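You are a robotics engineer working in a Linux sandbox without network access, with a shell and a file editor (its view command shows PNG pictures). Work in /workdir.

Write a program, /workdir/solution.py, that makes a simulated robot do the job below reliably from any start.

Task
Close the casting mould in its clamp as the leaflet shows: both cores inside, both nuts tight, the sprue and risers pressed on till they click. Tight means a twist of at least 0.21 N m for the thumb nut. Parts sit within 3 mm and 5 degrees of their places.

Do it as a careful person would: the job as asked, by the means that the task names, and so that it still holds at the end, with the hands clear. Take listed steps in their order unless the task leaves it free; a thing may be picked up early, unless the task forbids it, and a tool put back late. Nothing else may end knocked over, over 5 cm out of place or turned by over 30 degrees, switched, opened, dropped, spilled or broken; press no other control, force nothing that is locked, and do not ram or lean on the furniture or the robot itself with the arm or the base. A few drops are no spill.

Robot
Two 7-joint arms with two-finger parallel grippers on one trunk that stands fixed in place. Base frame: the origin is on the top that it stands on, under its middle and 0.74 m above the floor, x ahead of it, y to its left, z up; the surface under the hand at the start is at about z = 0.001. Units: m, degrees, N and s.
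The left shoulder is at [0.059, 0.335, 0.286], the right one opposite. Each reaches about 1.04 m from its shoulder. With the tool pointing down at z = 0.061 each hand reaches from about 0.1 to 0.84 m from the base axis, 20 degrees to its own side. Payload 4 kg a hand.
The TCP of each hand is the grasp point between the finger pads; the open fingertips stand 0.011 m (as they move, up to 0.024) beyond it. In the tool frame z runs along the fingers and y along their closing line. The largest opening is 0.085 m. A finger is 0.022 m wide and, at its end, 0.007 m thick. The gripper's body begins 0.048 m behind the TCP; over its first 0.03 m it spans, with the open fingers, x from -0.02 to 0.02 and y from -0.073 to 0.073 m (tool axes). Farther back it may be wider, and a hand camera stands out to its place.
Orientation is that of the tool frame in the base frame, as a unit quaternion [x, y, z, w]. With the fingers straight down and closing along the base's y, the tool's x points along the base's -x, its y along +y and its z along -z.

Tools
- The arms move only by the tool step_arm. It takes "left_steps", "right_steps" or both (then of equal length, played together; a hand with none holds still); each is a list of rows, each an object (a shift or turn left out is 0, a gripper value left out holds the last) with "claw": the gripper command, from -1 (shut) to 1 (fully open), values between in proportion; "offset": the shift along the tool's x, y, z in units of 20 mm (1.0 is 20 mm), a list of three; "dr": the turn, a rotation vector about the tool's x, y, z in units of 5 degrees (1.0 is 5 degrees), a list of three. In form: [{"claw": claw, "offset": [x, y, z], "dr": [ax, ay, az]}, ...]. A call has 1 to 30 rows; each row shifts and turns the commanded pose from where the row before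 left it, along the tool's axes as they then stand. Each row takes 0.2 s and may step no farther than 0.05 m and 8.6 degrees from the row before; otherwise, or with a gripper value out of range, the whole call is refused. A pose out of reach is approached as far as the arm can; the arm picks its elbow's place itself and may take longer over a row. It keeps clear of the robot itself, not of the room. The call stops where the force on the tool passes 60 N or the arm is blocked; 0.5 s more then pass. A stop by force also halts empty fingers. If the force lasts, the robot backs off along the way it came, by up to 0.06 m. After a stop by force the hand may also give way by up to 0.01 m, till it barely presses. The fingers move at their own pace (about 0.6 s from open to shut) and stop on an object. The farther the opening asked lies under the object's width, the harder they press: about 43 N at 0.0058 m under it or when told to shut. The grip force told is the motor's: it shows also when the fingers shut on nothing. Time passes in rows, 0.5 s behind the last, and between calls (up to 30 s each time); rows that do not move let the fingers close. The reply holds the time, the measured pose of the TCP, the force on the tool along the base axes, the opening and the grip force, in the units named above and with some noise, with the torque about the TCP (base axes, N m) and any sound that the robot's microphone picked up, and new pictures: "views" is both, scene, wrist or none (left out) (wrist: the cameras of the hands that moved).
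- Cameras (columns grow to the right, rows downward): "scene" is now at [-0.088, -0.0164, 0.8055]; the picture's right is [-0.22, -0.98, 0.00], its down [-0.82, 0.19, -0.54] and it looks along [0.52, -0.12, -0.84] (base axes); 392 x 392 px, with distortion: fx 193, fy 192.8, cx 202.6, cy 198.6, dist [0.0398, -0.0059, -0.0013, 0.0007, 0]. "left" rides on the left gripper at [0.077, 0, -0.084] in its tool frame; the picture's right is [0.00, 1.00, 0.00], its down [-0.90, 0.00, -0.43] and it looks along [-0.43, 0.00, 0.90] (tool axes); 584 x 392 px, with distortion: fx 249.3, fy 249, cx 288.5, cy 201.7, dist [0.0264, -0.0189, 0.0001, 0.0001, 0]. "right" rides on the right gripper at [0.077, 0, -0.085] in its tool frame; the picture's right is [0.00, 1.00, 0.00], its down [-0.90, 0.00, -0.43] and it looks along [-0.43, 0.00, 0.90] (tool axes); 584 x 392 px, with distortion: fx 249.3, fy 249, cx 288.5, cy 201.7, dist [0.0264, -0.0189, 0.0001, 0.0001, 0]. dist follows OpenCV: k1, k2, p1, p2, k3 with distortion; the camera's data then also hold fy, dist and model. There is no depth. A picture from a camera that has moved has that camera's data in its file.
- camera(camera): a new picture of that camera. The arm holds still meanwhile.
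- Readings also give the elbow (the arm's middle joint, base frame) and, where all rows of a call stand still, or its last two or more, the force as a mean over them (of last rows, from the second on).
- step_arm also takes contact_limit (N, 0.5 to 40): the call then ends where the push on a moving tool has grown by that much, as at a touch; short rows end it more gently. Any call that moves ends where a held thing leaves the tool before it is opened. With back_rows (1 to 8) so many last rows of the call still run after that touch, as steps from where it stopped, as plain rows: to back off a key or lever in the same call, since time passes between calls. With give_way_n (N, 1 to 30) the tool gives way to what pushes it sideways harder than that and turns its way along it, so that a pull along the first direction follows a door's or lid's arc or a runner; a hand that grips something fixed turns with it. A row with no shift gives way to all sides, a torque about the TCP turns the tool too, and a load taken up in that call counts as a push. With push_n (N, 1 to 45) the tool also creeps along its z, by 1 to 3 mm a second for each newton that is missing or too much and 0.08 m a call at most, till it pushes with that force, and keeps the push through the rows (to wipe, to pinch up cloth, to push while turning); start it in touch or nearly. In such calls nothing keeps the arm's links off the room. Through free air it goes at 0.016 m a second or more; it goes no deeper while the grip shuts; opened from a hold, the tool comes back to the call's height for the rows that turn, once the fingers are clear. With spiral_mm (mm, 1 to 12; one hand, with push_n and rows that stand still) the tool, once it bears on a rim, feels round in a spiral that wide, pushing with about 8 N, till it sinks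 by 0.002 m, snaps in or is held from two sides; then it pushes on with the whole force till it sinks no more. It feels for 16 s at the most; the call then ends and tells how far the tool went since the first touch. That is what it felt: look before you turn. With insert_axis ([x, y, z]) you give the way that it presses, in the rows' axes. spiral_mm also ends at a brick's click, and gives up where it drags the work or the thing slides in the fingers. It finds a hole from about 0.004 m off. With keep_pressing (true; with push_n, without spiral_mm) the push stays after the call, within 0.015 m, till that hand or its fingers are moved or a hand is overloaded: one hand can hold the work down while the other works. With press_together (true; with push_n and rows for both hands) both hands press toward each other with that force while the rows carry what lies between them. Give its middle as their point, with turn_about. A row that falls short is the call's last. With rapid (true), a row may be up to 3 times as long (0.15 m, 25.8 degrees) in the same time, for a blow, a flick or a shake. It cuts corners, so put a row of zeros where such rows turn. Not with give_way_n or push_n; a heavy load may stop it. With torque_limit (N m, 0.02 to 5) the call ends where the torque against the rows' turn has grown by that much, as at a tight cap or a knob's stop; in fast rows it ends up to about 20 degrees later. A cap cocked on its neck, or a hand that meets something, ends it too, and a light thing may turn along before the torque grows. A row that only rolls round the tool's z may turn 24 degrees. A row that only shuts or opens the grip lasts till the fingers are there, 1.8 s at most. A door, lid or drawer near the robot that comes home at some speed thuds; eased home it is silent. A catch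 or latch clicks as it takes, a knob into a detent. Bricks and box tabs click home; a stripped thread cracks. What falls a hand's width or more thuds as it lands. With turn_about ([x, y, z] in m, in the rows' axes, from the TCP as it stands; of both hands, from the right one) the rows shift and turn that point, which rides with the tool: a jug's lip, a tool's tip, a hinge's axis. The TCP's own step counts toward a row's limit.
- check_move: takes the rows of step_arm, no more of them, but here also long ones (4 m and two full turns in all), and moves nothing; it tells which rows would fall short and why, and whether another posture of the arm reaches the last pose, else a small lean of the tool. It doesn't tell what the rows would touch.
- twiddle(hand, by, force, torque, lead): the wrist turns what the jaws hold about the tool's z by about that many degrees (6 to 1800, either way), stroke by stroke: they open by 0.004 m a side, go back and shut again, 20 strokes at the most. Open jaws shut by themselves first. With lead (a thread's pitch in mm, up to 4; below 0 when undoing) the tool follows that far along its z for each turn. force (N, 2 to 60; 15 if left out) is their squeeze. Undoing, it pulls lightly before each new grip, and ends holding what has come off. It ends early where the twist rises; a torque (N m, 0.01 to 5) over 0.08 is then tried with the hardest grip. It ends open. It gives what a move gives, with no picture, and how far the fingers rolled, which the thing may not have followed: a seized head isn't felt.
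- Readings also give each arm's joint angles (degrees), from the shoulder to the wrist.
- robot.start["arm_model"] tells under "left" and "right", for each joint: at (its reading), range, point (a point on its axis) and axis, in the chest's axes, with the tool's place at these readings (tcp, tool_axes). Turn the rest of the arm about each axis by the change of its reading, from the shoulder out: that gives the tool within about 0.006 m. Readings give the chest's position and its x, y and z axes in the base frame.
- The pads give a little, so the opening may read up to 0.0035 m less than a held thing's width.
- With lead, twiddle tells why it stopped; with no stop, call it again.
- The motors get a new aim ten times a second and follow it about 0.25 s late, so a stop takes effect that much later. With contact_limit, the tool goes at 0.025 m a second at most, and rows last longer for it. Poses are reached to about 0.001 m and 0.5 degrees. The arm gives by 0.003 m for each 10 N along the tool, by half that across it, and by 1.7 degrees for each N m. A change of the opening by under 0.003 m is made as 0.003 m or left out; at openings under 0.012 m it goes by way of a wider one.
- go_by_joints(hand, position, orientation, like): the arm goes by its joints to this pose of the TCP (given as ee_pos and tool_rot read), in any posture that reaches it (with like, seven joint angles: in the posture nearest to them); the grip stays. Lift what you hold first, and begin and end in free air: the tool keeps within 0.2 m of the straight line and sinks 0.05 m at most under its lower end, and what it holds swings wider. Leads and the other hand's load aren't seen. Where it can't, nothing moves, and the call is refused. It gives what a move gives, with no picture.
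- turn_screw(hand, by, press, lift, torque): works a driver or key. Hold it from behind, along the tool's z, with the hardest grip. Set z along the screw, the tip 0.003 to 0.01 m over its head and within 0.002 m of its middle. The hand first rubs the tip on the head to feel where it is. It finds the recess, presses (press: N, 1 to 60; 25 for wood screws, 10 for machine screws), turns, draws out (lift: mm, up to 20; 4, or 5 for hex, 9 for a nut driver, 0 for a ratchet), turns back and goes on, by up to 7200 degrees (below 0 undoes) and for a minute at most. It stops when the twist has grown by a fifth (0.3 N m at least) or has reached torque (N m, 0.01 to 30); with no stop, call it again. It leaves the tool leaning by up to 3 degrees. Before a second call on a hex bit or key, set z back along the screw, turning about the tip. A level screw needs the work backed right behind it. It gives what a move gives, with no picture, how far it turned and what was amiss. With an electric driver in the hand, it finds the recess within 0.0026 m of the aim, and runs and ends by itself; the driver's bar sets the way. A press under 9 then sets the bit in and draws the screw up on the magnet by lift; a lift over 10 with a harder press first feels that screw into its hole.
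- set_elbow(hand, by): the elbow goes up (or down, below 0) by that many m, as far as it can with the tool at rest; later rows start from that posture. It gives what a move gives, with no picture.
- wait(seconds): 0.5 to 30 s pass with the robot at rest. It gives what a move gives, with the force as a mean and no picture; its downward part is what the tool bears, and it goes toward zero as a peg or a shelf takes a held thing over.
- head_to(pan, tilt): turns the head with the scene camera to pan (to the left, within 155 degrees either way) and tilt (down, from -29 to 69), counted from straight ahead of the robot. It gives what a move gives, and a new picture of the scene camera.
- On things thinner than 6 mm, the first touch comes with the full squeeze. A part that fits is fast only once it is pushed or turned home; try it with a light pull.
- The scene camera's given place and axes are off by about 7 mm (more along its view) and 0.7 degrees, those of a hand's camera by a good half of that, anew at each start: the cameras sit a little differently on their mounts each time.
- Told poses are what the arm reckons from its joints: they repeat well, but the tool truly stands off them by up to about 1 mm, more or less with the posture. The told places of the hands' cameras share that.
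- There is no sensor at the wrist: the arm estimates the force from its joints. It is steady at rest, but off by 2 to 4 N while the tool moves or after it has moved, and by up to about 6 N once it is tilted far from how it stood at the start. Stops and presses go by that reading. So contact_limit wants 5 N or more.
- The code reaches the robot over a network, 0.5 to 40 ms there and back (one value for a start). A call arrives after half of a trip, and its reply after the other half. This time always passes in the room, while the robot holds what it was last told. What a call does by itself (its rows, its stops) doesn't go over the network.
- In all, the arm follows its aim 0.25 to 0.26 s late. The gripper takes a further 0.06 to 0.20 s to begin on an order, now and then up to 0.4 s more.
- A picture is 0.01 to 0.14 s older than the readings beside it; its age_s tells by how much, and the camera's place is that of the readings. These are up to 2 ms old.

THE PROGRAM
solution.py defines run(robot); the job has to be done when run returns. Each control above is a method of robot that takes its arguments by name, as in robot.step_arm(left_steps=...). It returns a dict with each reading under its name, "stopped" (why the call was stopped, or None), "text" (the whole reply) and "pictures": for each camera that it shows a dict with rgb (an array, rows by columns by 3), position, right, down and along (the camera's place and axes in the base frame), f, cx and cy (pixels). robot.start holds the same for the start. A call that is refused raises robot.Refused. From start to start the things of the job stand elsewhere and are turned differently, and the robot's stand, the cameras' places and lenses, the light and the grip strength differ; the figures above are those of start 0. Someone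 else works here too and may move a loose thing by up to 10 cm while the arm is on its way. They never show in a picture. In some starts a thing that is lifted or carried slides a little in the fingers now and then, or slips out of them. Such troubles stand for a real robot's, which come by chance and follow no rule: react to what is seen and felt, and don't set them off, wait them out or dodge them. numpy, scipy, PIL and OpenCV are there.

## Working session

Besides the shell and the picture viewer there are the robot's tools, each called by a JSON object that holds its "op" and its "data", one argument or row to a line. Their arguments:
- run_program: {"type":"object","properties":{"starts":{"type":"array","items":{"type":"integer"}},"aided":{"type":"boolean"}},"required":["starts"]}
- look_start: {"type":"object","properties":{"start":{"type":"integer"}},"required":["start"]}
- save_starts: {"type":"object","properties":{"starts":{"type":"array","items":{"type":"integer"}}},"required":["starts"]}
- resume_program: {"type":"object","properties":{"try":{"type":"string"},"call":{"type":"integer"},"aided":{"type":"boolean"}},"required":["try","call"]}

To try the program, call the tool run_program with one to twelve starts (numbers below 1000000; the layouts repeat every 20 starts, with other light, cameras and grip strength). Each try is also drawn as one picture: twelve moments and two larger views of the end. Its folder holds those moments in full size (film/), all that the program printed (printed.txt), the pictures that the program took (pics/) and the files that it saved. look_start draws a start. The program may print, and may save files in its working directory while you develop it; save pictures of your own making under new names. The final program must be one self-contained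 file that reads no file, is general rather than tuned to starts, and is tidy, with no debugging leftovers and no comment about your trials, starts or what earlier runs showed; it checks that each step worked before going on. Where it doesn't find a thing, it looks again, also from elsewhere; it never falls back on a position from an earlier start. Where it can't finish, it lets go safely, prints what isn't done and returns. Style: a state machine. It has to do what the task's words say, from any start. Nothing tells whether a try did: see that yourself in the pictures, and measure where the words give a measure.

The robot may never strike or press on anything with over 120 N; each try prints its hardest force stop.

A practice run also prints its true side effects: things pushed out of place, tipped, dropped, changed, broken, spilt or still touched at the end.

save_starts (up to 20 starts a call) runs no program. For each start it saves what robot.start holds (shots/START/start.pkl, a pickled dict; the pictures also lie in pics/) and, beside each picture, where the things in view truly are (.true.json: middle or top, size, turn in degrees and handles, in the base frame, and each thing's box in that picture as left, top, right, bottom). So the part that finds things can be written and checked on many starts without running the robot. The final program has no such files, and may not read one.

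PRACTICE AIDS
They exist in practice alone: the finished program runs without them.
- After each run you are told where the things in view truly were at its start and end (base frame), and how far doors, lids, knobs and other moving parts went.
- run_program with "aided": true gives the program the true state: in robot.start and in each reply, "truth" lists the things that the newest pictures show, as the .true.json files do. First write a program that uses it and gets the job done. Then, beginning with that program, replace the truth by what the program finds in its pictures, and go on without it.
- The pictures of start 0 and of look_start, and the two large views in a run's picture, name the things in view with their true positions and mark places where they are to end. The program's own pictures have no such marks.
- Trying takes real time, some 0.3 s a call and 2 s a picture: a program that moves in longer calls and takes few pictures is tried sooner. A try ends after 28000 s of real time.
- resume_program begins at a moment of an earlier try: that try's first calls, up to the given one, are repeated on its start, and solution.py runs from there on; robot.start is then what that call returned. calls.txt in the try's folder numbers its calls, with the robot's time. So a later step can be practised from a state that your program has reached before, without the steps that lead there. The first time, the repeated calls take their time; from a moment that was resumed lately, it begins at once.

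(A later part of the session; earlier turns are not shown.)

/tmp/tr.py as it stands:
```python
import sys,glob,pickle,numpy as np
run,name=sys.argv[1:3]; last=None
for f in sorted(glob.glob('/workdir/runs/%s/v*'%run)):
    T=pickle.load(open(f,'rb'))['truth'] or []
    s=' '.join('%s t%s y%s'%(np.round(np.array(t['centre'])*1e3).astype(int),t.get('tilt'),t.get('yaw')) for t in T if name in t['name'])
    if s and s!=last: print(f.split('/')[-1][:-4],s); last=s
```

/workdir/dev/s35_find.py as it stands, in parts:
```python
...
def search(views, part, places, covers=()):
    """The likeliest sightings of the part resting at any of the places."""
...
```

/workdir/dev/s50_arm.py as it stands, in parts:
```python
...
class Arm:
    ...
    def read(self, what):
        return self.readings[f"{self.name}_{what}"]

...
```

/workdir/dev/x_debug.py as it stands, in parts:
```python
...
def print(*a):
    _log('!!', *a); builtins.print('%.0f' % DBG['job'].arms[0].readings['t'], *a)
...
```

{"op": "run_program", "data": {
  "starts": [41,46,47,48,49,50,51,52,53,54,55,56],
  "aided": true
}}

```text
start 41: the program ran to its end; ended at 1184 s after 726 calls; force stops 0; side effects: none; picture: runs/027_start41/film.png
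truly, at the start (base frame, m): lower mould half middle [0.184, 0.303, 0.014], turned 150.0 degrees; window core middle [0.211, -0.089, 0.014], turned -98.0 degrees; upper mould half middle [0.35, 0.23, 0.016], turned -102.0 degrees; clamp bar middle [0.111, -0.091, 0.011], turned 91.0 degrees; thumb nut middle [0.176, 0.168, 0.01], turned -152.0 degrees; vent riser middle [0.373, 0.095, 0.009], turned 42.0 degrees; thumb nut middle [0.161, 0.038, 0.01], turned -46.0 degrees; vent riser middle [0.373, -0.043, 0.009], turned 37.0 degrees; pouring sprue middle [0.308, -0.085, 0.017], turned 162.0 degrees; mould leaflet middle [0.548, 0.108, 0.133], turned -89.0 degrees; model railway signal middle [0.393, 0.449, 0.028], turned -90.0 degrees; model coal wagon middle [0.318, 0.425, 0.016], turned -94.0 degrees; loft floor middle [0.343, -0.246, 0.019], turned -87.0 degrees; sluice gate middle [0.248, -0.226, 0.022], turned -94.0 degrees; short stone wall middle [0.178, -0.201, 0.026], turned 0.0 degrees; short stone wall middle [0.178, -0.251, 0.026], turned 0.0 degrees
truly, at the end (base frame, m): lower mould half middle [0.288, 0.095, 0.024], turned -90.0 degrees; upper mould half middle [0.288, 0.095, 0.046], turned -90.0 degrees; clamp bar middle [0.287, 0.094, 0.069], turned 90.0 degrees; thumb nut middle [0.288, 0.037, 0.078], turned 108.0 degrees; vent riser middle [0.288, 0.067, 0.087], turned -55.0 degrees; thumb nut middle [0.288, 0.153, 0.078], turned -43.0 degrees; vent riser middle [0.287, 0.121, 0.087], turned -9.0 degrees; pouring sprue middle [0.287, 0.094, 0.09], turned -2.0 degrees; model steam engine middle [0.318, 0.525, 0.022], turned -85.0 degrees; scenic mill base middle [0.273, -0.531, 0.027], turned -90.0 degrees; model lamp post middle [0.393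, 0.535, 0.027], turned -90.0 degrees; watermill leaflet middle [0.542, -0.531, 0.133], turned -90.0 degrees; long brick parapet middle [0.25, 0.47, 0.011], turned -90.0 degrees; model coal wagon middle [0.318, 0.425, 0.016], turned -94.0 degrees; model railway signal middle [0.393, 0.449, 0.028], turned -90.0 degrees; long brick parapet middle [0.208, 0.47, 0.011], turned -89.0 degrees
327 carry: the left arm fell short of its goal (stopped in row 4 (left hand): the held thing left the tool; the commanded pose is now the measured one)
409 heard thud carry
409 carry: the left arm fell short of its goal (stopped in row 10 (left hand): the held thing left the tool; the commanded pose is now the measured one)
1184 The mould is closed.

start 46: the program ran to its end; ended at 1014 s after 627 calls; force stops 0; side effects: none; picture: runs/027_start46/film.png
truly, at the start (base frame, m): lower mould half middle [0.228, 0.096, 0.014], turned -58.0 degrees; window core middle [0.358, -0.244, 0.014], turned -147.0 degrees; window core middle [0.452, -0.134, 0.014], turned -126.0 degrees; upper mould half middle [0.341, 0.074, 0.016], turned -59.0 degrees; clamp bar middle [0.217, -0.188, 0.011], turned -79.0 degrees; thumb nut middle [0.41, -0.354, 0.008], turned -84.0 degrees; vent riser middle [0.237, -0.06, 0.009], turned -164.0 degrees; thumb nut middle [0.413, -0.087, 0.01], turned -32.0 degrees; vent riser middle [0.436, -0.203, 0.009], turned 145.0 degrees; pouring sprue middle [0.434, -0.006, 0.017], turned 106.0 degrees; loft floor middle [0.393, -0.446, 0.019], turned -87.0 degrees; sluice gate middle [0.298, -0.426, 0.022], turned -94.0 degrees; short stone wall middle [0.228, -0.401, 0.026], turned 0.0 degrees; model poplar tree middle [0.333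, -0.561, 0.039], turned -85.0 degrees; short stone wall middle [0.228, -0.451, 0.026], turned 0.0 degrees; stone window wall middle [0.248, -0.541, 0.026], turned -92.0 degrees
truly, at the end (base frame, m): lower mould half middle [0.338, -0.105, 0.024], turned -90.0 degrees; upper mould half middle [0.338, -0.105, 0.046], turned -90.0 degrees; clamp bar middle [0.338, -0.106, 0.069], turned -90.0 degrees; thumb nut middle [0.338, -0.163, 0.078], turned -87.0 degrees; vent riser middle [0.338, -0.079, 0.087], turned -23.0 degrees; thumb nut middle [0.338, -0.047, 0.078], turned 173.0 degrees; vent riser middle [0.338, -0.133, 0.087], turned -98.0 degrees; pouring sprue middle [0.338, -0.106, 0.09], turned -12.0 degrees; model poplar tree middle [0.333, -0.561, 0.039], turned -85.0 degrees; stone window wall middle [0.248, -0.541, 0.026], turned -92.0 degrees; scenic river base middle [0.343, 0.535, 0.01], turned -90.0 degrees; stone door wall middle [0.198, -0.541, 0.026], turned -88.0 degrees; short stone wall middle [0.228, -0.451, 0.026], turned 0.0 degrees; sluice gate middle [0.298, -0.426, 0.022], turned -94.0 degrees; viaduct deck middle [0.213, 0.535, 0.013], turned -90.0 degrees; loft floor middle [0.393, -0.446, 0.019], turned -87.0 degrees
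130 approach: the core is no longer where it was
912 examine: the left arm fell short of its goal (None)
966 slide riser [-0.8 -0.  -1.6] v098
1014 The mould is closed.

start 47: the program ran to its end; ended at 943 s after 590 calls; force stops 0; side effects: none; picture: runs/027_start47/film.png
truly, at the start (base frame, m): lower mould half middle [0.294, 0.044, 0.014], turned -92.0 degrees; window core middle [0.435, -0.019, 0.014], turned -151.0 degrees; upper mould half middle [0.385, 0.143, 0.016], turned 167.0 degrees; clamp bar middle [0.215, -0.25, 0.011], turned 98.0 degrees; thumb nut middle [0.411, -0.136, 0.01], turned 88.0 degrees; vent riser middle [0.365, 0.056, 0.009], turned 92.0 degrees; thumb nut middle [0.354, -0.253, 0.01], turned 156.0 degrees; pouring sprue middle [0.286, -0.239, 0.017], turned -41.0 degrees; mould leaflet middle [0.6, -0.118, 0.133], turned -90.0 degrees; model coal wagon middle [0.368, 0.225, 0.016], turned -94.0 degrees; model railway signal middle [0.443, 0.249, 0.028], turned -90.0 degrees; loft floor middle [0.393, -0.446, 0.019], turned -87.0 degrees; long brick parapet middle [0.3, 0.27, 0.011], turned -90.0 degrees; model lamp post middle [0.443, 0.335, 0.027], turned -90.0 degrees; model steam engine middle [0.368, 0.325, 0.022], turned -85.0 degrees; sluice gate middle [0.298, -0.426, 0.022], turned -94.0 degrees
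truly, at the end (base frame, m): lower mould half middle [0.338, -0.105, 0.024], turned -90.0 degrees; upper mould half middle [0.337, -0.105, 0.046], turned -90.0 degrees; clamp bar middle [0.337, -0.105, 0.069], turned 90.0 degrees; thumb nut middle [0.338, -0.047, 0.078], turned -16.0 degrees; vent riser middle [0.337, -0.078, 0.087], turned -101.0 degrees; thumb nut middle [0.338, -0.163, 0.078], turned 98.0 degrees; vent riser middle [0.337, -0.132, 0.087], turned -99.0 degrees; pouring sprue middle [0.337, -0.105, 0.09], turned -31.0 degrees; model poplar tree middle [0.333, -0.561, 0.039], turned -85.0 degrees; stone window wall middle [0.248, -0.541, 0.026], turned -92.0 degrees; stone door wall middle [0.198, -0.541, 0.026], turned -88.0 degrees; scenic river base middle [0.343, 0.535, 0.01], turned -90.0 degrees; short stone wall middle [0.228, -0.451, 0.026], turned 0.0 degrees; sluice gate middle [0.298, -0.426, 0.022], turned -94.0 degrees; viaduct deck middle [0.213, 0.535, 0.013], turned -90.0 degrees; loft floor middle [0.393, -0.446, 0.019], turned -87.0 degrees
943 The mould is closed.

start 48: the program ran to its end; ended at 1031 s after 607 calls; force stops 0; side effects: none; picture: runs/027_start48/film.png
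truly, at the start (base frame, m): lower mould half middle [0.29, 0.128, 0.014], turned -30.0 degrees; window core middle [0.403, -0.241, 0.014], turned 66.0 degrees; window core middle [0.49, -0.112, 0.014], turned -54.0 degrees; upper mould half middle [0.444, 0.115, 0.016], turned 13.0 degrees; clamp bar middle [0.227, -0.167, 0.011], turned -7.0 degrees; thumb nut middle [0.463, 0.046, 0.01], turned -157.0 degrees; vent riser middle [0.489, -0.039, 0.009], turned 40.0 degrees; thumb nut middle [0.28, -0.084, 0.01], turned -174.0 degrees; vent riser middle [0.439, -0.075, 0.009], turned -122.0 degrees; pouring sprue middle [0.44, -0.18, 0.017], turned -176.0 degrees; loft floor middle [0.443, -0.396, 0.019], turned -87.0 degrees; sluice gate middle [0.348, -0.376, 0.022], turned -94.0 degrees; short stone wall middle [0.278, -0.351, 0.026], turned 0.0 degrees; mould leaflet middle [0.647, -0.011, 0.133], turned -89.0 degrees; short stone wall middle [0.278, -0.401, 0.026], turned 0.0 degrees; model poplar tree middle [0.383, -0.511, 0.039], turned -85.0 degrees
truly, at the end (base frame, m): lower mould half middle [0.388, -0.055, 0.024], turned -90.0 degrees; upper mould half middle [0.388, -0.055, 0.046], turned 90.0 degrees; clamp bar middle [0.387, -0.054, 0.069], turned -90.0 degrees; thumb nut middle [0.388, 0.003, 0.078], turned 159.0 degrees; vent riser middle [0.387, -0.027, 0.087], turned -113.0 degrees; thumb nut middle [0.388, -0.113, 0.078], turned -176.0 degrees; vent riser middle [0.387, -0.081, 0.087], turned 64.0 degrees; pouring sprue middle [0.387, -0.054, 0.09], turned 7.0 degrees; model poplar tree middle [0.383, -0.511, 0.039], turned -85.0 degrees; stone window wall middle [0.298, -0.491, 0.026], turned -92.0 degrees; stone door wall middle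 [0.248, -0.491, 0.026], turned -88.0 degrees; viaduct deck middle [0.263, 0.585, 0.013], turned -90.0 degrees; millstone middle [0.253, -0.611, 0.008], turned -90.0 degrees; scenic river base middle [0.393, 0.585, 0.01], turned -90.0 degrees; short stone wall middle [0.278, -0.401, 0.026], turned 0.0 degrees; scenic mill base middle [0.373, -0.681, 0.027], turned -90.0 degrees
106 slide lower mould half [-0.2 -0.   6.9] v014
283 slide upper mould half [-0.2  0.   3.9] v037
366 approach: the thumb nut is no longer where it was
1031 The mould is closed.

start 49: the program ran to its end; ended at 953 s after 580 calls; force stops 0; side effects: none; picture: runs/027_start49/film.png
truly, at the start (base frame, m): lower mould half middle [0.22, 0.173, 0.014], turned -102.0 degrees; window core middle [0.301, 0.15, 0.014], turned -109.0 degrees; window core middle [0.431, -0.162, 0.014], turned 171.0 degrees; upper mould half middle [0.381, 0.2, 0.016], turned 145.0 degrees; clamp bar middle [0.24, -0.124, 0.011], turned -51.0 degrees; thumb nut middle [0.23, -0.003, 0.01], turned 129.0 degrees; vent riser middle [0.351, -0.171, 0.009], turned -59.0 degrees; thumb nut middle [0.416, -0.075, 0.01], turned 27.0 degrees; vent riser middle [0.287, 0.068, 0.009], turned 21.0 degrees; pouring sprue middle [0.487, 0.156, 0.017], turned 89.0 degrees; mould leaflet middle [0.647, 0.117, 0.133], turned -89.0 degrees; sluice gate middle [0.348, -0.276, 0.022], turned -94.0 degrees; short stone wall middle [0.278, -0.251, 0.026], turned 0.0 degrees; loft floor middle [0.443, -0.296, 0.019], turned -87.0 degrees; short stone wall middle [0.278, -0.301, 0.026], turned 0.0 degrees; model poplar tree middle [0.383, -0.411, 0.039], turned -85.0 degrees
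truly, at the end (base frame, m): lower mould half middle [0.388, 0.045, 0.024], turned -90.0 degrees; upper mould half middle [0.388, 0.045, 0.046], turned 90.0 degrees; clamp bar middle [0.387, 0.045, 0.069], turned -90.0 degrees; thumb nut middle [0.388, 0.103, 0.078], turned 74.0 degrees; vent riser middle [0.387, 0.072, 0.087], turned -21.0 degrees; thumb nut middle [0.388, -0.013, 0.078], turned -91.0 degrees; vent riser middle [0.387, 0.018, 0.087], turned -53.0 degrees; pouring sprue middle [0.387, 0.045, 0.09], turned 16.0 degrees; scenic mill base middle [0.373, -0.581, 0.027], turned -90.0 degrees; millstone middle [0.253, -0.511, 0.008], turned -90.0 degrees; model poplar tree middle [0.383, -0.411, 0.039], turned -85.0 degrees; model steam engine middle [0.418, 0.475, 0.022], turned -85.0 degrees; stone window wall middle [0.298, -0.391, 0.026], turned -92.0 degrees; long brick parapet middle [0.308, 0.42, 0.011], turned -89.0 degrees; viaduct deck middle [0.263, 0.685, 0.013], turned -90.0 degrees; long brick parapet middle [0.35, 0.42, 0.011], turned -90.0 degrees
197 slide core [ 2.3  0.  -1.2] v027
292 approach: the thumb nut is no longer where it was
953 The mould is closed.

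start 50: the program ran to its end; ended at 963 s after 589 calls; force stops 0; side effects: none; picture: runs/027_start50/film.png
truly, at the start (base frame, m): lower mould half middle [0.216, 0.171, 0.014], turned -7.0 degrees; window core middle [0.471, -0.129, 0.014], turned 42.0 degrees; window core middle [0.469, -0.092, 0.014], turned -15.0 degrees; upper mould half middle [0.449, 0.201, 0.016], turned 47.0 degrees; clamp bar middle [0.228, -0.209, 0.011], turned 166.0 degrees; thumb nut middle [0.501, 0.013, 0.01], turned 86.0 degrees; vent riser middle [0.224, -0.047, 0.009], turned 51.0 degrees; thumb nut middle [0.229, 0.1, 0.01], turned -76.0 degrees; vent riser middle [0.239, 0.037, 0.009], turned -46.0 degrees; pouring sprue middle [0.4, 0.098, 0.017], turned 163.0 degrees; loft floor middle [0.443, -0.346, 0.019], turned -87.0 degrees; sluice gate middle [0.348, -0.326, 0.022], turned -94.0 degrees; model poplar tree middle [0.383, -0.461, 0.039], turned -85.0 degrees; short stone wall middle [0.278, -0.301, 0.026], turned 0.0 degrees; short stone wall middle [0.278, -0.351, 0.026], turned 0.0 degrees; model coal wagon middle [0.418, 0.325, 0.016], turned -94.0 degrees
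truly, at the end (base frame, m): lower mould half middle [0.388, -0.005, 0.024], turned 90.0 degrees; upper mould half middle [0.388, -0.005, 0.046], turned 90.0 degrees; clamp bar middle [0.388, -0.005, 0.069], turned 90.0 degrees; thumb nut middle [0.388, 0.053, 0.078], turned -13.0 degrees; vent riser middle [0.388, -0.032, 0.087], turned -68.0 degrees; thumb nut middle [0.388, -0.063, 0.078], turned -168.0 degrees; vent riser middle [0.388, 0.022, 0.087], turned 113.0 degrees; pouring sprue middle [0.388, -0.005, 0.09], turned 41.0 degrees; model poplar tree middle [0.383, -0.461, 0.039], turned -85.0 degrees; stone window wall middle [0.298, -0.441, 0.026], turned -92.0 degrees; millstone middle [0.253, -0.561, 0.008], turned -90.0 degrees; stone door wall middle [0.248, -0.441, 0.026], turned -88.0 degrees; viaduct deck middle [0.263, 0.635, 0.013], turned -90.0 degrees; scenic mill base middle [0.373, -0.631, 0.027], turned -90.0 degrees; scenic river base middle [0.393, 0.635, 0.01], turned -90.0 degrees; model steam engine middle [0.418, 0.425, 0.022], turned -85.0 degrees
185 slide core [ 1.3  0.  -1.7] v026
192 slide core [0.1 0.  2.5] v027
963 The mould is closed.

start 51: the program ran to its end; ended at 940 s after 590 calls; force stops 0; side effects: none; picture: runs/027_start51/film.png
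truly, at the start (base frame, m): lower mould half middle [0.213, 0.06, 0.014], turned -82.0 degrees; window core middle [0.466, -0.033, 0.014], turned 49.0 degrees; window core middle [0.509, 0.099, 0.014], turned 44.0 degrees; upper mould half middle [0.285, 0.262, 0.016], turned 158.0 degrees; clamp bar middle [0.211, -0.143, 0.011], turned 18.0 degrees; thumb nut middle [0.475, -0.136, 0.01], turned 37.0 degrees; vent riser middle [0.268, 0.174, 0.009], turned -130.0 degrees; thumb nut middle [0.483, 0.056, 0.01], turned -164.0 degrees; vent riser middle [0.321, -0.108, 0.009], turned 15.0 degrees; pouring sprue middle [0.296, 0.019, 0.017], turned -61.0 degrees; model coal wagon middle [0.418, 0.375, 0.016], turned -94.0 degrees; model railway signal middle [0.493, 0.399, 0.028], turned -90.0 degrees; sluice gate middle [0.348, -0.276, 0.022], turned -94.0 degrees; loft floor middle [0.443, -0.296, 0.019], turned -87.0 degrees; short stone wall middle [0.278, -0.251, 0.026], turned 0.0 degrees; mould leaflet middle [0.642, 0.045, 0.133], turned -90.0 degrees
truly, at the end (base frame, m): lower mould half middle [0.388, 0.045, 0.024], turned -90.0 degrees; upper mould half middle [0.388, 0.045, 0.046], turned 90.0 degrees; clamp bar middle [0.388, 0.044, 0.069], turned 90.0 degrees; thumb nut middle [0.388, -0.013, 0.078], turned -36.0 degrees; vent riser middle [0.388, 0.017, 0.087], turned 83.0 degrees; thumb nut middle [0.388, 0.103, 0.078], turned 82.0 degrees; vent riser middle [0.388, 0.071, 0.087], turned -55.0 degrees; pouring sprue middle [0.388, 0.044, 0.09], turned -30.0 degrees; scenic mill base middle [0.373, -0.581, 0.027], turned -90.0 degrees; millstone middle [0.253, -0.511, 0.008], turned -90.0 degrees; model poplar tree middle [0.383, -0.411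, 0.039], turned -85.0 degrees; model steam engine middle [0.418, 0.475, 0.022], turned -85.0 degrees; stone window wall middle [0.298, -0.391, 0.026], turned -92.0 degrees; long brick parapet middle [0.308, 0.42, 0.011], turned -89.0 degrees; viaduct deck middle [0.263, 0.685, 0.013], turned -90.0 degrees; long brick parapet middle [0.35, 0.42, 0.011], turned -90.0 degrees
259 slide clamp bar [-0.2 -0.   3.9] v038
826 carry: the right arm fell short of its goal (stopped in row 25 (right hand): the held thing left the tool; the commanded pose is now the measured one)
895 slide riser [-0.1 -0.  -1.8] v095
940 The mould is closed.

start 52: the program ran to its end; ended at 1003 s after 614 calls; force stops 0; side effects: none; picture: runs/027_start52/film.png
truly, at the start (base frame, m): lower mould half middle [0.448, -0.005, 0.014], turned -78.0 degrees; window core middle [0.424, 0.124, 0.014], turned -48.0 degrees; window core middle [0.379, 0.137, 0.014], turned 42.0 degrees; upper mould half middle [0.288, 0.153, 0.016], turned 19.0 degrees; clamp bar middle [0.243, -0.077, 0.011], turned 93.0 degrees; thumb nut middle [0.182, -0.14, 0.01], turned 36.0 degrees; vent riser middle [0.261, 0.055, 0.009], turned -128.0 degrees; thumb nut middle [0.384, -0.223, 0.01], turned -77.0 degrees; vent riser middle [0.312, -0.172, 0.009], turned 174.0 degrees; pouring sprue middle [0.427, -0.141, 0.017], turned -166.0 degrees; mould leaflet middle [0.598, -0.007, 0.133], turned -90.0 degrees; model coal wagon middle [0.368, 0.325, 0.016], turned -94.0 degrees; model railway signal middle [0.443, 0.349, 0.028], turned -90.0 degrees; loft floor middle [0.393, -0.346, 0.019], turned -87.0 degrees; sluice gate middle [0.298, -0.326, 0.022], turned -94.0 degrees; long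 brick parapet middle [0.3, 0.37, 0.011], turned -90.0 degrees
truly, at the end (base frame, m): lower mould half middle [0.338, -0.005, 0.024], turned -90.0 degrees; upper mould half middle [0.338, -0.005, 0.046], turned -89.0 degrees; clamp bar middle [0.337, -0.005, 0.069], turned 90.0 degrees; thumb nut middle [0.338, 0.053, 0.078], turned -30.0 degrees; vent riser middle [0.337, 0.022, 0.087], turned -158.0 degrees; thumb nut middle [0.338, -0.063, 0.078], turned -114.0 degrees; vent riser middle [0.337, -0.032, 0.087], turned -112.0 degrees; pouring sprue middle [0.337, -0.005, 0.09], turned -29.0 degrees; model poplar tree middle [0.333, -0.461, 0.039], turned -85.0 degrees; scenic mill base middle [0.323, -0.631, 0.027], turned -90.0 degrees; stone window wall middle [0.248, -0.441, 0.026], turned -92.0 degrees; scenic river base middle [0.343, 0.635, 0.01], turned -90.0 degrees; millstone middle [0.203, -0.561, 0.008], turned -90.0 degrees; model steam engine middle [0.368, 0.425, 0.022], turned -85.0 degrees; stone door wall middle [0.198, -0.441, 0.026], turned -88.0 degrees; viaduct deck middle [0.213, 0.635, 0.013], turned -90.0 degrees
24 find_clamp: the clamp is not to be seen
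302 slide clamp bar [ 0.  -0.   3.9] v043
783 heard thud, thud carry
783 carry: the left arm fell short of its goal (stopped in row 13 (left hand): the held thing left the tool; the commanded pose is now the measured one)
865 slide riser [-3.6 -0.  -1.6] v087
891 slide riser [ 0.  -0.  -1.6] v091
1003 The mould is closed.

start 53: the program ran to its end; ended at 943 s after 582 calls; force stops 0; side effects: none; picture: runs/027_start53/film.png
truly, at the start (base frame, m): lower mould half middle [0.241, 0.17, 0.014], turned -56.0 degrees; window core middle [0.336, 0.123, 0.014], turned 28.0 degrees; window core middle [0.413, -0.148, 0.014], turned 7.0 degrees; upper mould half middle [0.162, 0.024, 0.015], turned 37.0 degrees; clamp bar middle [0.197, -0.091, 0.011], turned 12.0 degrees; thumb nut middle [0.295, -0.254, 0.009], turned 146.0 degrees; vent riser middle [0.243, 0.047, 0.009], turned 138.0 degrees; thumb nut middle [0.316, -0.129, 0.01], turned -110.0 degrees; vent riser middle [0.439, 0.055, 0.009], turned 174.0 degrees; pouring sprue middle [0.444, -0.204, 0.017], turned 135.0 degrees; mould leaflet middle [0.597, 0.01, 0.133], turned -89.0 degrees; model coal wagon middle [0.368, 0.325, 0.016], turned -94.0 degrees; loft floor middle [0.393, -0.346, 0.019], turned -87.0 degrees; sluice gate middle [0.298, -0.326, 0.022], turned -94.0 degrees; model railway signal middle [0.443, 0.349, 0.028], turned -90.0 degrees; short stone wall middle [0.228, -0.301, 0.026], turned 0.0 degrees
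truly, at the end (base frame, m): lower mould half middle [0.338, -0.005, 0.024], turned -90.0 degrees; upper mould half middle [0.338, -0.005, 0.046], turned 90.0 degrees; clamp bar middle [0.338, -0.004, 0.069], turned 90.0 degrees; thumb nut middle [0.338, -0.063, 0.078], turned 71.0 degrees; vent riser middle [0.338, 0.023, 0.087], turned -112.0 degrees; thumb nut middle [0.338, 0.053, 0.078], turned -159.0 degrees; vent riser middle [0.338, -0.031, 0.087], turned -65.0 degrees; pouring sprue middle [0.338, -0.004, 0.09], turned -50.0 degrees; model poplar tree middle [0.333, -0.461, 0.039], turned -85.0 degrees; stone window wall middle [0.248, -0.441, 0.026], turned -92.0 degrees; scenic mill base middle [0.323, -0.631, 0.027], turned -90.0 degrees; scenic river base middle [0.343, 0.635, 0.01], turned -90.0 degrees; millstone middle [0.203, -0.561, 0.008], turned -90.0 degrees; model steam engine middle [0.368, 0.425, 0.022], turned -85.0 degrees; stone door wall middle [0.198, -0.441, 0.026], turned -88.0 degrees; viaduct deck middle [0.213, 0.635, 0.013], turned -90.0 degrees
943 The mould is closed.

start 54: the program ran to its end; ended at 985 s after 611 calls; force stops 0; side effects: none; picture: runs/027_start54/film.png
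truly, at the start (base frame, m): lower mould half middle [0.245, 0.017, 0.014], turned -85.0 degrees; window core middle [0.314, -0.224, 0.014], turned -40.0 degrees; window core middle [0.441, -0.289, 0.014], turned -150.0 degrees; upper mould half middle [0.433, 0.021, 0.016], turned 4.0 degrees; clamp bar middle [0.206, -0.313, 0.011], turned -129.0 degrees; thumb nut middle [0.238, -0.072, 0.01], turned 164.0 degrees; vent riser middle [0.411, -0.229, 0.009], turned -58.0 degrees; thumb nut middle [0.221, -0.189, 0.01], turned -121.0 degrees; vent riser middle [0.21, -0.125, 0.009], turned 1.0 degrees; pouring sprue middle [0.32, 0.031, 0.017], turned 38.0 degrees; mould leaflet middle [0.592, -0.105, 0.133], turned -90.0 degrees; model poplar tree middle [0.333, -0.561, 0.039], turned -85.0 degrees; loft floor middle [0.393, -0.446, 0.019], turned -87.0 degrees; sluice gate middle [0.298, -0.426, 0.022], turned -94.0 degrees; short stone wall middle [0.228, -0.451, 0.026], turned 0.0 degrees; stone window wall middle [0.248, -0.541, 0.026], turned -92.0 degrees
truly, at the end (base frame, m): lower mould half middle [0.338, -0.105, 0.024], turned -90.0 degrees; upper mould half middle [0.338, -0.105, 0.046], turned -90.0 degrees; clamp bar middle [0.337, -0.105, 0.069], turned 90.0 degrees; thumb nut middle [0.338, -0.163, 0.078], turned 102.0 degrees; vent riser middle [0.337, -0.078, 0.087], turned -97.0 degrees; thumb nut middle [0.338, -0.047, 0.078], turned -175.0 degrees; vent riser middle [0.338, -0.132, 0.087], turned -54.0 degrees; pouring sprue middle [0.337, -0.105, 0.09], turned -151.0 degrees; model poplar tree middle [0.333, -0.561, 0.039], turned -85.0 degrees; stone window wall middle [0.248, -0.541, 0.026], turned -92.0 degrees; stone door wall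 middle [0.198, -0.541, 0.026], turned -88.0 degrees; scenic river base middle [0.343, 0.535, 0.01], turned -90.0 degrees; short stone wall middle [0.228, -0.451, 0.026], turned 0.0 degrees; sluice gate middle [0.298, -0.426, 0.022], turned -94.0 degrees; viaduct deck middle [0.213, 0.535, 0.013], turned -90.0 degrees; loft floor middle [0.393, -0.446, 0.019], turned -87.0 degrees
98 slide lower mould half [-0.2  0.   2.7] v014
252 slide upper mould half [0.1 0.  3. ] v035
687 carry: the left arm fell short of its goal (stopped in row 11 (left hand): the held thing left the tool; the commanded pose is now the measured one)
765 slide sprue [-0.1  0.  -1.9] v077
852 slide riser [-1.3  0.  -2.6] v086
986 The mould is closed.

start 55: the program ran to its end; ended at 975 s after 612 calls; force stops 0; side effects: none; picture: runs/027_start55/film.png
truly, at the start (base frame, m): lower mould half middle [0.118, 0.209, 0.014], turned 8.0 degrees; window core middle [0.33, -0.14, 0.014], turned -92.0 degrees; window core middle [0.363, 0.19, 0.014], turned -148.0 degrees; upper mould half middle [0.265, 0.159, 0.016], turned 131.0 degrees; clamp bar middle [0.19, -0.057, 0.011], turned -93.0 degrees; thumb nut middle [0.281, -0.172, 0.01], turned -55.0 degrees; thumb nut middle [0.374, -0.05, 0.01], turned 133.0 degrees; vent riser middle [0.215, -0.192, 0.009], turned -3.0 degrees; pouring sprue middle [0.39, 0.107, 0.017], turned -54.0 degrees; mould leaflet middle [0.549, 0.036, 0.133], turned -91.0 degrees; model railway signal middle [0.393, 0.349, 0.028], turned -90.0 degrees; model coal wagon middle [0.318, 0.325, 0.016], turned -94.0 degrees; loft floor middle [0.343, -0.346, 0.019], turned -87.0 degrees; model lamp post middle [0.393, 0.435, 0.027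], turned -90.0 degrees; model steam engine middle [0.318, 0.425, 0.022], turned -85.0 degrees; sluice gate middle [0.248, -0.326, 0.022], turned -94.0 degrees
truly, at the end (base frame, m): lower mould half middle [0.288, -0.005, 0.024], turned -90.0 degrees; upper mould half middle [0.288, -0.005, 0.046], turned 90.0 degrees; clamp bar middle [0.287, -0.005, 0.069], turned -90.0 degrees; thumb nut middle [0.288, -0.063, 0.078], turned -143.0 degrees; vent riser middle [0.287, -0.032, 0.087], turned 67.0 degrees; thumb nut middle [0.288, 0.053, 0.078], turned 79.0 degrees; pouring sprue middle [0.287, -0.005, 0.09], turned 81.0 degrees; model poplar tree middle [0.283, -0.461, 0.039], turned -85.0 degrees; scenic mill base middle [0.273, -0.631, 0.027], turned -90.0 degrees; scenic river base middle [0.293, 0.635, 0.01], turned -90.0 degrees; watermill leaflet middle [0.542, -0.631, 0.133], turned -90.0 degrees; model steam engine middle [0.318, 0.425, 0.022], turned -85.0 degrees; viaduct leaflet middle [0.542, 0.635, 0.133], turned -90.0 degrees; stone window wall middle [0.198, -0.441, 0.026], turned -92.0 degrees; model lamp post middle [0.393, 0.435, 0.027], turned -90.0 degrees; millstone middle [0.153, -0.561, 0.008], turned -90.0 degrees
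94 carry: the right arm fell short of its goal (stopped in row 9 (right hand): the held thing left the tool; the commanded pose is now the measured one)
135 slide lower mould half [ 0.  -0.   3.3] v019
945 slide riser [-1.3  0.  -1.9] v099
975 The mould is closed.

start 56: the program ran to its end; ended at 1100 s after 672 calls; force stops 0; side effects: none; picture: runs/027_start56/film.png
truly, at the start (base frame, m): lower mould half middle [0.391, 0.119, 0.014], turned -102.0 degrees; window core middle [0.315, -0.098, 0.014], turned 162.0 degrees; window core middle [0.348, 0.238, 0.014], turned -100.0 degrees; upper mould half middle [0.191, 0.19, 0.016], turned 154.0 degrees; clamp bar middle [0.121, -0.124, 0.011], turned -138.0 degrees; thumb nut middle [0.4, -0.03, 0.01], turned 86.0 degrees; thumb nut middle [0.297, 0.188, 0.01], turned 123.0 degrees; vent riser middle [0.355, 0.027, 0.009], turned 106.0 degrees; pouring sprue middle [0.228, -0.009, 0.017], turned -11.0 degrees; model railway signal middle [0.393, 0.399, 0.028], turned -90.0 degrees; mould leaflet middle [0.547, 0.089, 0.133], turned -89.0 degrees; model coal wagon middle [0.318, 0.375, 0.016], turned -94.0 degrees; loft floor middle [0.343, -0.296, 0.019], turned -87.0 degrees; model lamp post middle [0.393, 0.485, 0.027], turned -90.0 degrees; model steam engine middle [0.318, 0.475, 0.022], turned -85.0 degrees; sluice gate middle [0.248, -0.276, 0.022], turned -94.0 degrees
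truly, at the end (base frame, m): lower mould half middle [0.288, 0.045, 0.024], turned 90.0 degrees; upper mould half middle [0.288, 0.045, 0.046], turned 90.0 degrees; clamp bar middle [0.288, 0.045, 0.069], turned -90.0 degrees; thumb nut middle [0.288, 0.103, 0.078], turned 21.0 degrees; vent riser middle [0.288, 0.018, 0.087], turned 53.0 degrees; thumb nut middle [0.288, -0.013, 0.078], turned 32.0 degrees; vent riser middle [0.288, 0.072, 0.087], turned -8.0 degrees; pouring sprue middle [0.288, 0.045, 0.09], turned 44.0 degrees; model steam engine middle [0.318, 0.475, 0.022], turned -85.0 degrees; scenic mill base middle [0.273, -0.581, 0.027], turned -90.0 degrees; model poplar tree middle [0.283, -0.411, 0.039], turned -85.0 degrees; watermill leaflet middle [0.542, -0.581, 0.133], turned -90.0 degrees; model lamp post middle [0.393, 0.485, 0.027], turned -90.0 degrees; scenic river base middle [0.293, 0.685, 0.01], turned -90.0 degrees; long brick parapet middle [0.25, 0.42, 0.011], turned -90.0 degrees; viaduct leaflet middle [0.542, 0.685, 0.133], turned -90.0 degrees
331 slide upper mould half [-0.1 -0.   2.2] v044
379 carry: the left arm fell short of its goal (stopped in row 5 (left hand): the held thing left the tool; the commanded pose is now the measured one)
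427 slide clamp bar [0.1 0.  3.8] v055
496 slide thumb nut [ 0.  -0.   3.3] v067
843 carry: the left arm fell short of its goal (stopped in row 4 (left hand): the held thing left the tool; the commanded pose is now the measured one)
1048 slide riser [ 0.8  0.  -2. ] v108
1100 The mould is closed.
```

```bash
cd /workdir/runs; cat > /tmp/drops.py <<'E'
import glob,re,sys,pickle,numpy as np
for d in sorted(sum((glob.glob('/workdir/runs/'+p) for p in sys.argv[1].split(',')),[])):
    try: L=open(d+'/log.txt').read().split('\n')
    except: continue
    for i,l in enumerate(L):
        if 'left the tool' in l and '!!' not in l:
            g=[x for x in L[:i] if re.match(r'\s*[\d.]+ carry',x)][-1]; pl=[x for x in L[:i] if ' plan ' in x][-1]
            pos=re.search(r'\[[-\d. ]+\] y\S+ l\S+',l).group(0)
            nxt=[x for x in L[i:] if re.search(r'fit[234] .*TRUE',x) and 'approach' in ''.join(y for y in L[i:L.index(x)] if re.match(r'\s*[\d.]+ approach',y))][:1]
            print(d.split('/')[-1],' '.join(g.split()[2:]),'dt %.1f'%(float(l.split()[0])-float(g.split()[0])),pos,'seat' if 'seat' in pl else 'move','->',re.sub(r'moved.*?\]','',nxt[0][12:]) if nxt else '')
E
python3 /tmp/drops.py '01[3-9]*,02[0-47]*' | cut -c1-190; python3 /tmp/tr.py 027_start55 "vent riser" | tail -2; tail -22 027_start55/log.txt | cut -c1-200 | grep -v "^ *[0-9.]* *fit"
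```

```text
017_start0 l sprue dt 22.7 [337.6 -5.8 134.3] y150.3 l179.8 seat -> it2 riser 0.81/0.87 [436.1 -53.7 10.5] y175.3 l93.8  v072 TRUE-est [-0.15  0.36 -0.35] tilt 94
019_start4 r riser dt 3.8 [292.6 183.8 43.5] y-95.8 l179.7 move -> it2 riser 0.92/0.97 [258.8 173.3 10.4] y11.6 l93.8  v091 TRUE-est [-0.46 -0.68 -0.29] tilt 94
019_start4 r riser dt 3.8 [229.3 153.8 43.6] y-18.9 l179.7 move -> it2 riser 0.92/0.97 [258.8 173.3 10.4] y11.6 l93.8  v091 TRUE-est [-0.46 -0.68 -0.29] tilt 94
024_start12 r core dt 4.5 [338.2 6.1 79.2] y-90.2 l179.6 seat -> it2 core 0.97/0.97 [379.0 136.1 1.9] y41.7 l0.1  v022 TRUE-est [-0.03  0.93  0.65] tilt 0
024_start12 r core dt 4.5 [423.4 123.0 54.8] y-138.1 l179.8 seat -> it2 core 0.97/0.97 [379.0 136.1 1.9] y41.7 l0.1  v022 TRUE-est [-0.03  0.93  0.65] tilt 0
024_start17 r riser dt 2.5 [414.0 191.1 44.1] y-95.5 l179.6 move -> it2 riser 0.90/0.95 [430.0 168.9 10.2] y-103.6 l93.8  v077 TRUE-est [-0.03  0.59 -0.07] tilt 94
024_start17 r riser dt 2.5 [436.2 92.4 43.6] y-116.7 l179.8 move -> it2 riser 0.90/0.95 [430.0 168.9 10.2] y-103.6 l93.8  v077 TRUE-est [-0.03  0.59 -0.07] tilt 94
024_start20 l sprue dt 27.3 [337.6 -5.1 134.1] y150.0 l179.8 seat -> it2 riser 0.87/0.91 [435.4 -53.8 10.7] y175.9 l93.8  v071 TRUE-est [ 0.53  0.53 -0.54] tilt 94
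027_start41 l clamp bar dt 2.3 [111.3 -91.4 121.6] y91.5 l179.7 seat -> it4 clamp 0.54/0.71 [107.3 -90.9 0.6] y91.8 l0.1  v049 TRUE-est [-0.26 -0.1   4.37] tilt 4
027_start41 l clamp bar dt 2.3 [111.5 -91.2 40.2] y91.6 l179.8 seat -> it4 clamp 0.54/0.71 [107.3 -90.9 0.6] y91.8 l0.1  v049 TRUE-est [-0.26 -0.1   4.37] tilt 4
027_start41 l thumb nut dt 3.6 [243.5 98.0 125.8] y137.1 l179.7 seat -> it4 thumb 0.57/0.71 [213.2 99.8 15.1] y77.5 l90.1  v060 TRUE-est [ 0.12  0.39 -0.05] tilt 90
027_start41 l thumb nut dt 3.6 [161.8 37.5 48.3] y118.9 l179.9 seat -> it4 thumb 0.57/0.71 [213.2 99.8 15.1] y77.5 l90.1  v060 TRUE-est [ 0.12  0.39 -0.05] tilt 90
027_start47 l sprue dt 29.8 [339.1 -103.6 134.4] y134.4 l179.5 seat -> it2 riser 0.87/0.92 [366.2 39.6 10.2] y92.2 l93.8  v068 TRUE-est [-0.52 -0.53 -0.07] tilt 94
027_start51 r riser dt 6.5 [273.8 -88.1 65.4] y-180.0 l131.1 move -> it4 riser 0.87/0.91 [267.1 -85.7 10.5] y21.3 l93.8  v089 TRUE-est [ 0.12  0.51 -0.38] tilt 94
027_start51 r riser dt 6.5 [256.0 159.7 45.1] y-129.9 l134.7 move -> it4 riser 0.87/0.91 [267.1 -85.7 10.5] y21.3 l93.8  v089 TRUE-est [ 0.12  0.51 -0.38] tilt 94
027_start52 l riser dt 4.1 [348.5 -87.7 153.2] y171.7 l179.7 move -> it4 riser 0.80/0.84 [265.4 -99.2 11.2] y-87.9 l93.8  v081 TRUE-est [-0.04 -0.9  -1.05] tilt 94
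027_start52 l riser dt 4.1 [258.1 51.8 47.4] y-128.3 l179.7 move -> it4 riser 0.80/0.84 [265.4 -99.2 11.2] y-87.9 l93.8  v081 TRUE-est [-0.04 -0.9  -1.05] tilt 94
027_start54 l sprue dt 4.0 [387.1 -4.9 58.6] y65.3 l179.6 move -> it4 sprue 0.83/0.88 [381.4 20.7 16.7] y-118.4 l90.0  v067 TRUE-est [ 0.11 -0.12  0.3 ] tilt 90
027_start54 l sprue dt 4.0 [319.7 31.1 48.8] y128.2 l179.7 move -> it4 sprue 0.83/0.88 [381.4 20.7 16.7] y-118.4 l90.0  v067 TRUE-est [ 0.11 -0.12  0.3 ] tilt 90
027_start55 r lower mould half dt 3.2 [199.3 138.5 125.0] y-142.5 l179.3 seat -> it4 lower 0.93/0.99 [164.8 171.7 2.0] y21.9 l0.3  v017 TRUE-est [ 0.16 -0.67  0.01] tilt 0
027_start55 r lower mould half dt 3.2 [117.8 208.6 46.8] y-172.0 l179.6 seat -> it4 lower 0.93/0.99 [164.8 171.7 2.0] y21.9 l0.3  v017 TRUE-est [ 0.16 -0.67  0.01] tilt 0
027_start56 l clamp bar dt 2.6 [127.1 -119.1 120.7] y43.8 l179.7 seat -> it4 clamp 0.73/0.87 [117.3 -123.1 1.3] y42.3 l0.1  v053 TRUE-est [1.67 0.13 4.66] tilt 0
027_start56 l clamp bar dt 2.6 [119.7 -123.4 41.9] y42.5 l179.9 seat -> it4 clamp 0.73/0.87 [117.3 -123.1 1.3] y42.3 l0.1  v053 TRUE-est [1.67 0.13 4.66] tilt 0
027_start56 l sprue dt 2.2 [222.5 -145.6 124.4] y90.4 l135.2 move -> it4 sprue 0.78/0.85 [144.6 -184.9 15.4] y95.6 l89.8  v084 TRUE-est [2.33 1.04 1.55] tilt 90
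027_start56 l sprue dt 2.2 [223.0 -145.4 44.8] y90.3 l135.3 move -> it4 sprue 0.78/0.85 [144.6 -184.9 15.4] y95.6 l89.8  v084 TRUE-est [2.33 1.04 1.55] tilt 90
v100_insert_r [287 -31  94] t1 y68.0 [287  21  87] t0 y-99.0
v101_insert_r [287 -32  88] t1 y68.0 [287  22  87] t0 y-99.0
 939.0       {'contact_limit': 9} [298.6 -211.6 45.6] y-120.6 l179.5 F [-0.6, -2.1, 2.6] T [0.38, -0.25, 0.23] op 0.0268 0.1  
 939.9     held [-0.78 -0.2  42.85] change [-0.36 -0.2   0.  ] [ 0.   -0.01  0.  ] v098 TRUE-est [ 0.06 -0.01 -0.65] tilt 1
 939.9 carry r riser
 944.8 align r riser
 944.8     slide [-2.05 -0.2  40.98] change [-1.27  0.   -1.87] [ 0. -3. -0.] v099 TRUE-est [ 0.01  0.82 -0.3 ] tilt 1
 944.8 !! slide riser [-1.3  0.  -1.9] v099
 950.4 insert r riser
 951.7       {'contact_limit': 6} [287.5 -31.6 118.8] y-90.5 l177.1 F [-2.0, -1.2, 2.8] T [0.29, -0.36, 0.09] op 0.0116 44.3  stopped in row 4 (right hand): the force on the tool changed by as much as
 952.8       {'push_n': 10} [287.4 -31.7 118.5] y-90.5 l177.1 F [-2.6, -2.8, 11.8] T [0.2, -0.3, 0.07] op 0.0116 43.4  
 952.8     slide [-2.05 -0.2  41.1 ] change [0.   0.   0.12] [ 0. -0. -0.] v100 TRUE-est [-0.34  0.69 -0.35] tilt 1
 956.1       {'push_n': 10, 'spiral_mm': 3} [286.7 -32.9 111.7] y-90.4 l176.7 F [-0.2, -2.8, 6.2] T [0.27, -0.11, 0.06] op 0.0116 43.9  the right tool went since the first touch: [-0.0009, -0.001, -0.
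 956.1     slide [-2.05 -0.2  41.06] change [-0.    0.   -0.04] [ 0.  0. -0.] v101 TRUE-est [0.19 0.72 0.41] tilt 1
 956.1     over seat 0.59
 956.1 release r riser
 958.7 press r riser
 964.4       {'contact_limit': 6} [288.7 -33.9 129.1] y-90.4 l176.7 F [-1.8, -3.3, 5.5] T [0.46, -0.44, 0.14] op 0.0 35.7  stopped in row 7 (right hand): the force on the tool changed by as much as wa
 965.5       {'push_n': 10} [289.1 -33.9 128.6] y-90.4 l176.7 F [-2.0, -4.2, 10.5] T [0.43, -0.39, 0.15] op 0.0 33.6  
 966.7       {'push_n': 15} [289.5 -33.8 127.6] y-90.4 l176.6 F [-1.5, -4.2, 14.5] T [0.28, -0.24, 0.19] op 0.0 33.4  
 967.8       {'push_n': 20} [288.3 -34.0 127.7] y-90.5 l176.6 F [-1.9, -5.9, 20.1] T [0.24, -0.32, 0.01] op 0.0 33.7 snap heard: snap
 969.1 finish r 
 975.1 !! The mould is closed.
```

View /workdir/runs/027_start55/film.png

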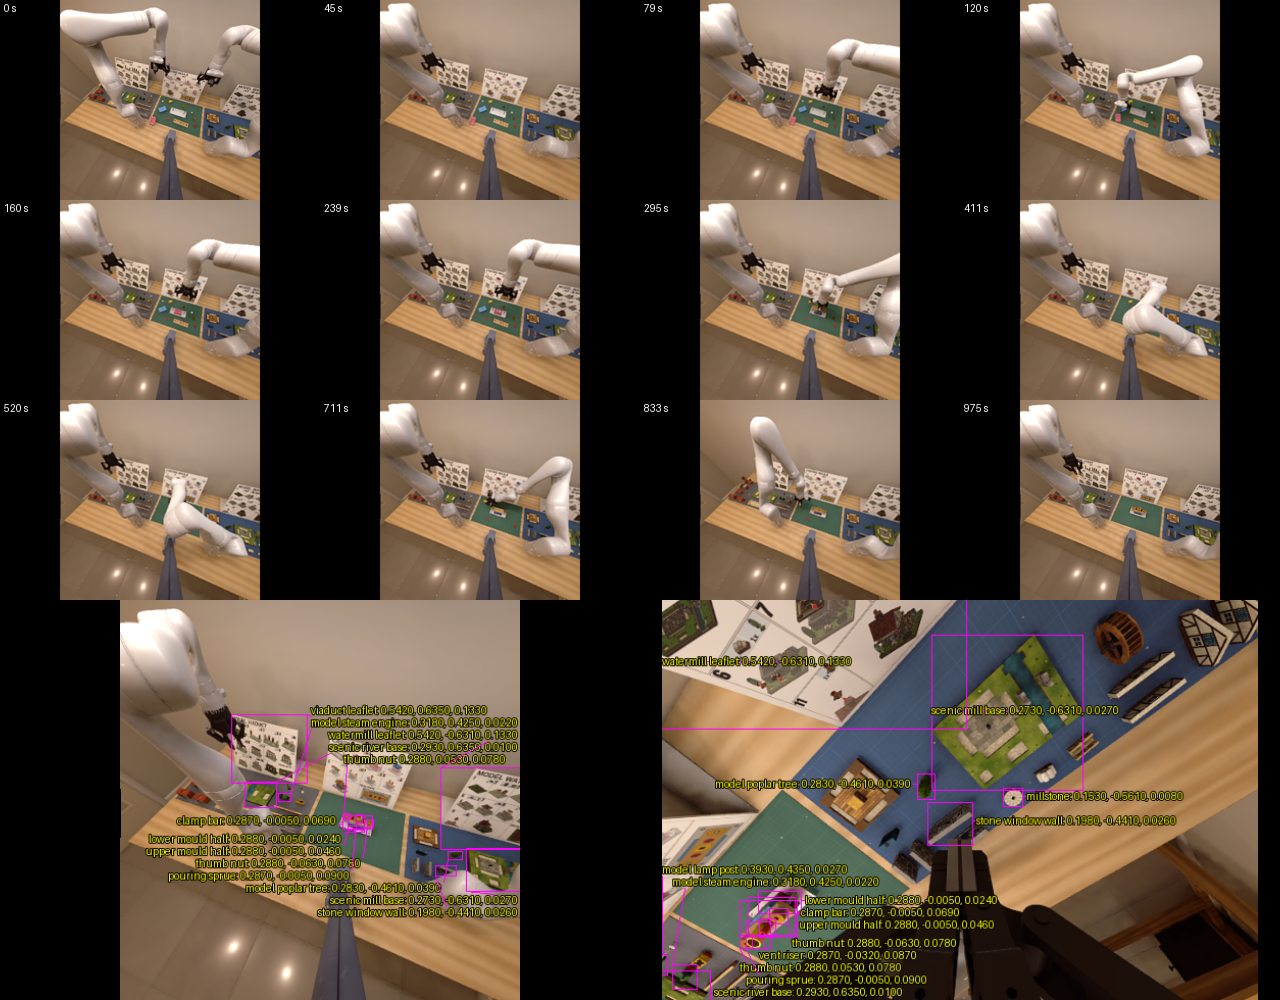

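```bash
cd /workdir; cat dev/theld.py | head -50; cd runs; grep -h -A0 "    slide" 02[47]*/log.txt | wc -l; for d in 02[47]*; do grep -B2 "!! slide \(riser\|sprue\|core\)" $d/log.txt | grep "    slide" | sed "s/^/$d/" | cut -c1-170; done
```

```text
import sys,glob,time
sys.path.insert(0,'/workdir/dev')
exec(''.join(open(f).read() for f in sorted(glob.glob('/workdir/dev/s[0-9]*.py'))))
import show
show.View=View
np.set_printoptions(precision=1,suppress=True,linewidth=200)
P={p.name:p for p in (CLAMP,LOWER,CORE,UPPER,BAR,NUT,SPRUE,RISER)}
tests=[(0,0,0),(0,3,0),(0,6,0),(0,10,0),(0,0,8),(0,0,-8),(2,4,-12),(-3,3,5)]
for f in sys.argv[1:]:
    v=show.loadv(f); name,pose=v.items[0]; part=P[name]; import pickle; d=pickle.load(open(f,'rb'))
    if part.soft: part=replace(part,shape=part.shape.narrowed(d['opening']/part.width))
    covers=[(P[n].shape,p) for n,p in d.get('built',[])]
    true=inv(v.tool)@pose; pivot=frame([0,0,fingertip(part.width)-8*MM]); out=[]
    for x,z,t in tests:
        prior=pivot@inv(nudge([x*MM,0,z*MM,0,t,0]))@inv(pivot)@true
        h,s=find_held(v,part,prior,covers)
        e=(h[:3,3]-true[:3,3])*1e3; out.append('%4.1f,%4.1f,%3.0f(%.2f)'%(e[0],e[2],turn_between(np.eye(4),h@inv(true))[1],s))
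    print(f.split('/')[-1][:-4].ljust(16),name[:5],' '.join(out),flush=True)
869
024_start12 169.9     slide [-2.07  0.08 55.47] change [-0.64 -0.08 17.49] [ 0.   -0.04 -0.  ] v026 TRUE-est [ -1.43 -17.61   6.18] tilt 51
024_start17 828.9     slide [-1.1   0.14 41.18] change [-0.   -0.   -1.96] [-0.   -0.02  0.  ] v087 TRUE-est [-0.37 -0.13 -0.42] tilt 0
024_start19 173.1     slide [ 2.27  0.13 37.47] change [ 2.25  0.   -0.75] [ 0.    6.51 -0.  ] v027 TRUE-est [-0.79  1.27  0.34] tilt 1
024_start19 668.0     slide [ 1.78 -0.23 -0.13] change [ 1.36  0.   -3.33] [ 0.   -5.53 -0.  ] v067 TRUE-est [ 0.18  0.73 -3.92] tilt 1
024_start20 868.4     slide [13.4   0.08 37.4 ] change [ 0.89  0.   -1.37] [-0.    2.63  0.  ] v090 TRUE-est [-0.69  0.77 -0.01] tilt 0
027_start46 966.0     slide [11.92 -0.21 37.1 ] change [-0.81 -0.   -1.64] [ 0.   -1.91 -0.  ] v098 TRUE-est [-2.51  1.53  0.84] tilt 1
027_start49 197.0     slide [ 2.24 -0.07 37.47] change [ 2.32  0.   -1.15] [ 0.    6.65 -0.  ] v027 TRUE-est [0.03 0.58 0.44] tilt 0
027_start50 184.8     slide [ 0.88  0.   35.88] change [ 1.32  0.   -1.75] [-0.    3.98  0.  ] v026 TRUE-est [-0.14 -0.68 -1.49] tilt 0
027_start50 192.1     slide [ 0.95  0.   38.38] change [0.06 0.   2.5 ] [ 0.   -0.01 -0.  ] v027 TRUE-est [ 0.16 -0.58  1.17] tilt 3
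027_start51 894.8     slide [12.45  0.09 36.25] change [-0.1  -0.   -1.83] [ 0.   -0.01 -0.  ] v095 TRUE-est [-0.45  0.76 -0.04] tilt 2
027_start52 865.1     slide [ 7.74 -0.19 37.2 ] change [-3.62 -0.01 -1.64] [ 0.   -9.47 -0.  ] v087 TRUE-est [-1.85  1.68 -0.18] tilt 4
027_start52 890.6     slide [ 0.52 -0.18 41.59] change [ 0.01 -0.01 -1.64] [-0.   -0.01 -0.  ] v091 TRUE-est [0.26 0.17 1.19] tilt 0
027_start54 765.3     slide [ 0.17 -0.21 39.71] change [-0.05  0.01 -1.94] [ 0.01 -0.04 -0.  ] v077 TRUE-est [-0.62 -0.03  1.41] tilt 0
027_start54 852.5     slide [10.62  0.01 36.62] change [-1.35  0.   -2.64] [-0.   -3.39  0.  ] v086 TRUE-est [-2.07  0.93 -0.84] tilt 2
027_start55 944.8     slide [-2.05 -0.2  40.98] change [-1.27  0.   -1.87] [ 0. -3. -0.] v099 TRUE-est [ 0.01  0.82 -0.3 ] tilt 1
027_start561048.4     slide [13.64  0.04 37.06] change [ 0.82  0.   -1.99] [-0.    2.47  0.  ] v108 TRUE-est [-0.33 -1.28  0.16] tilt 1
```

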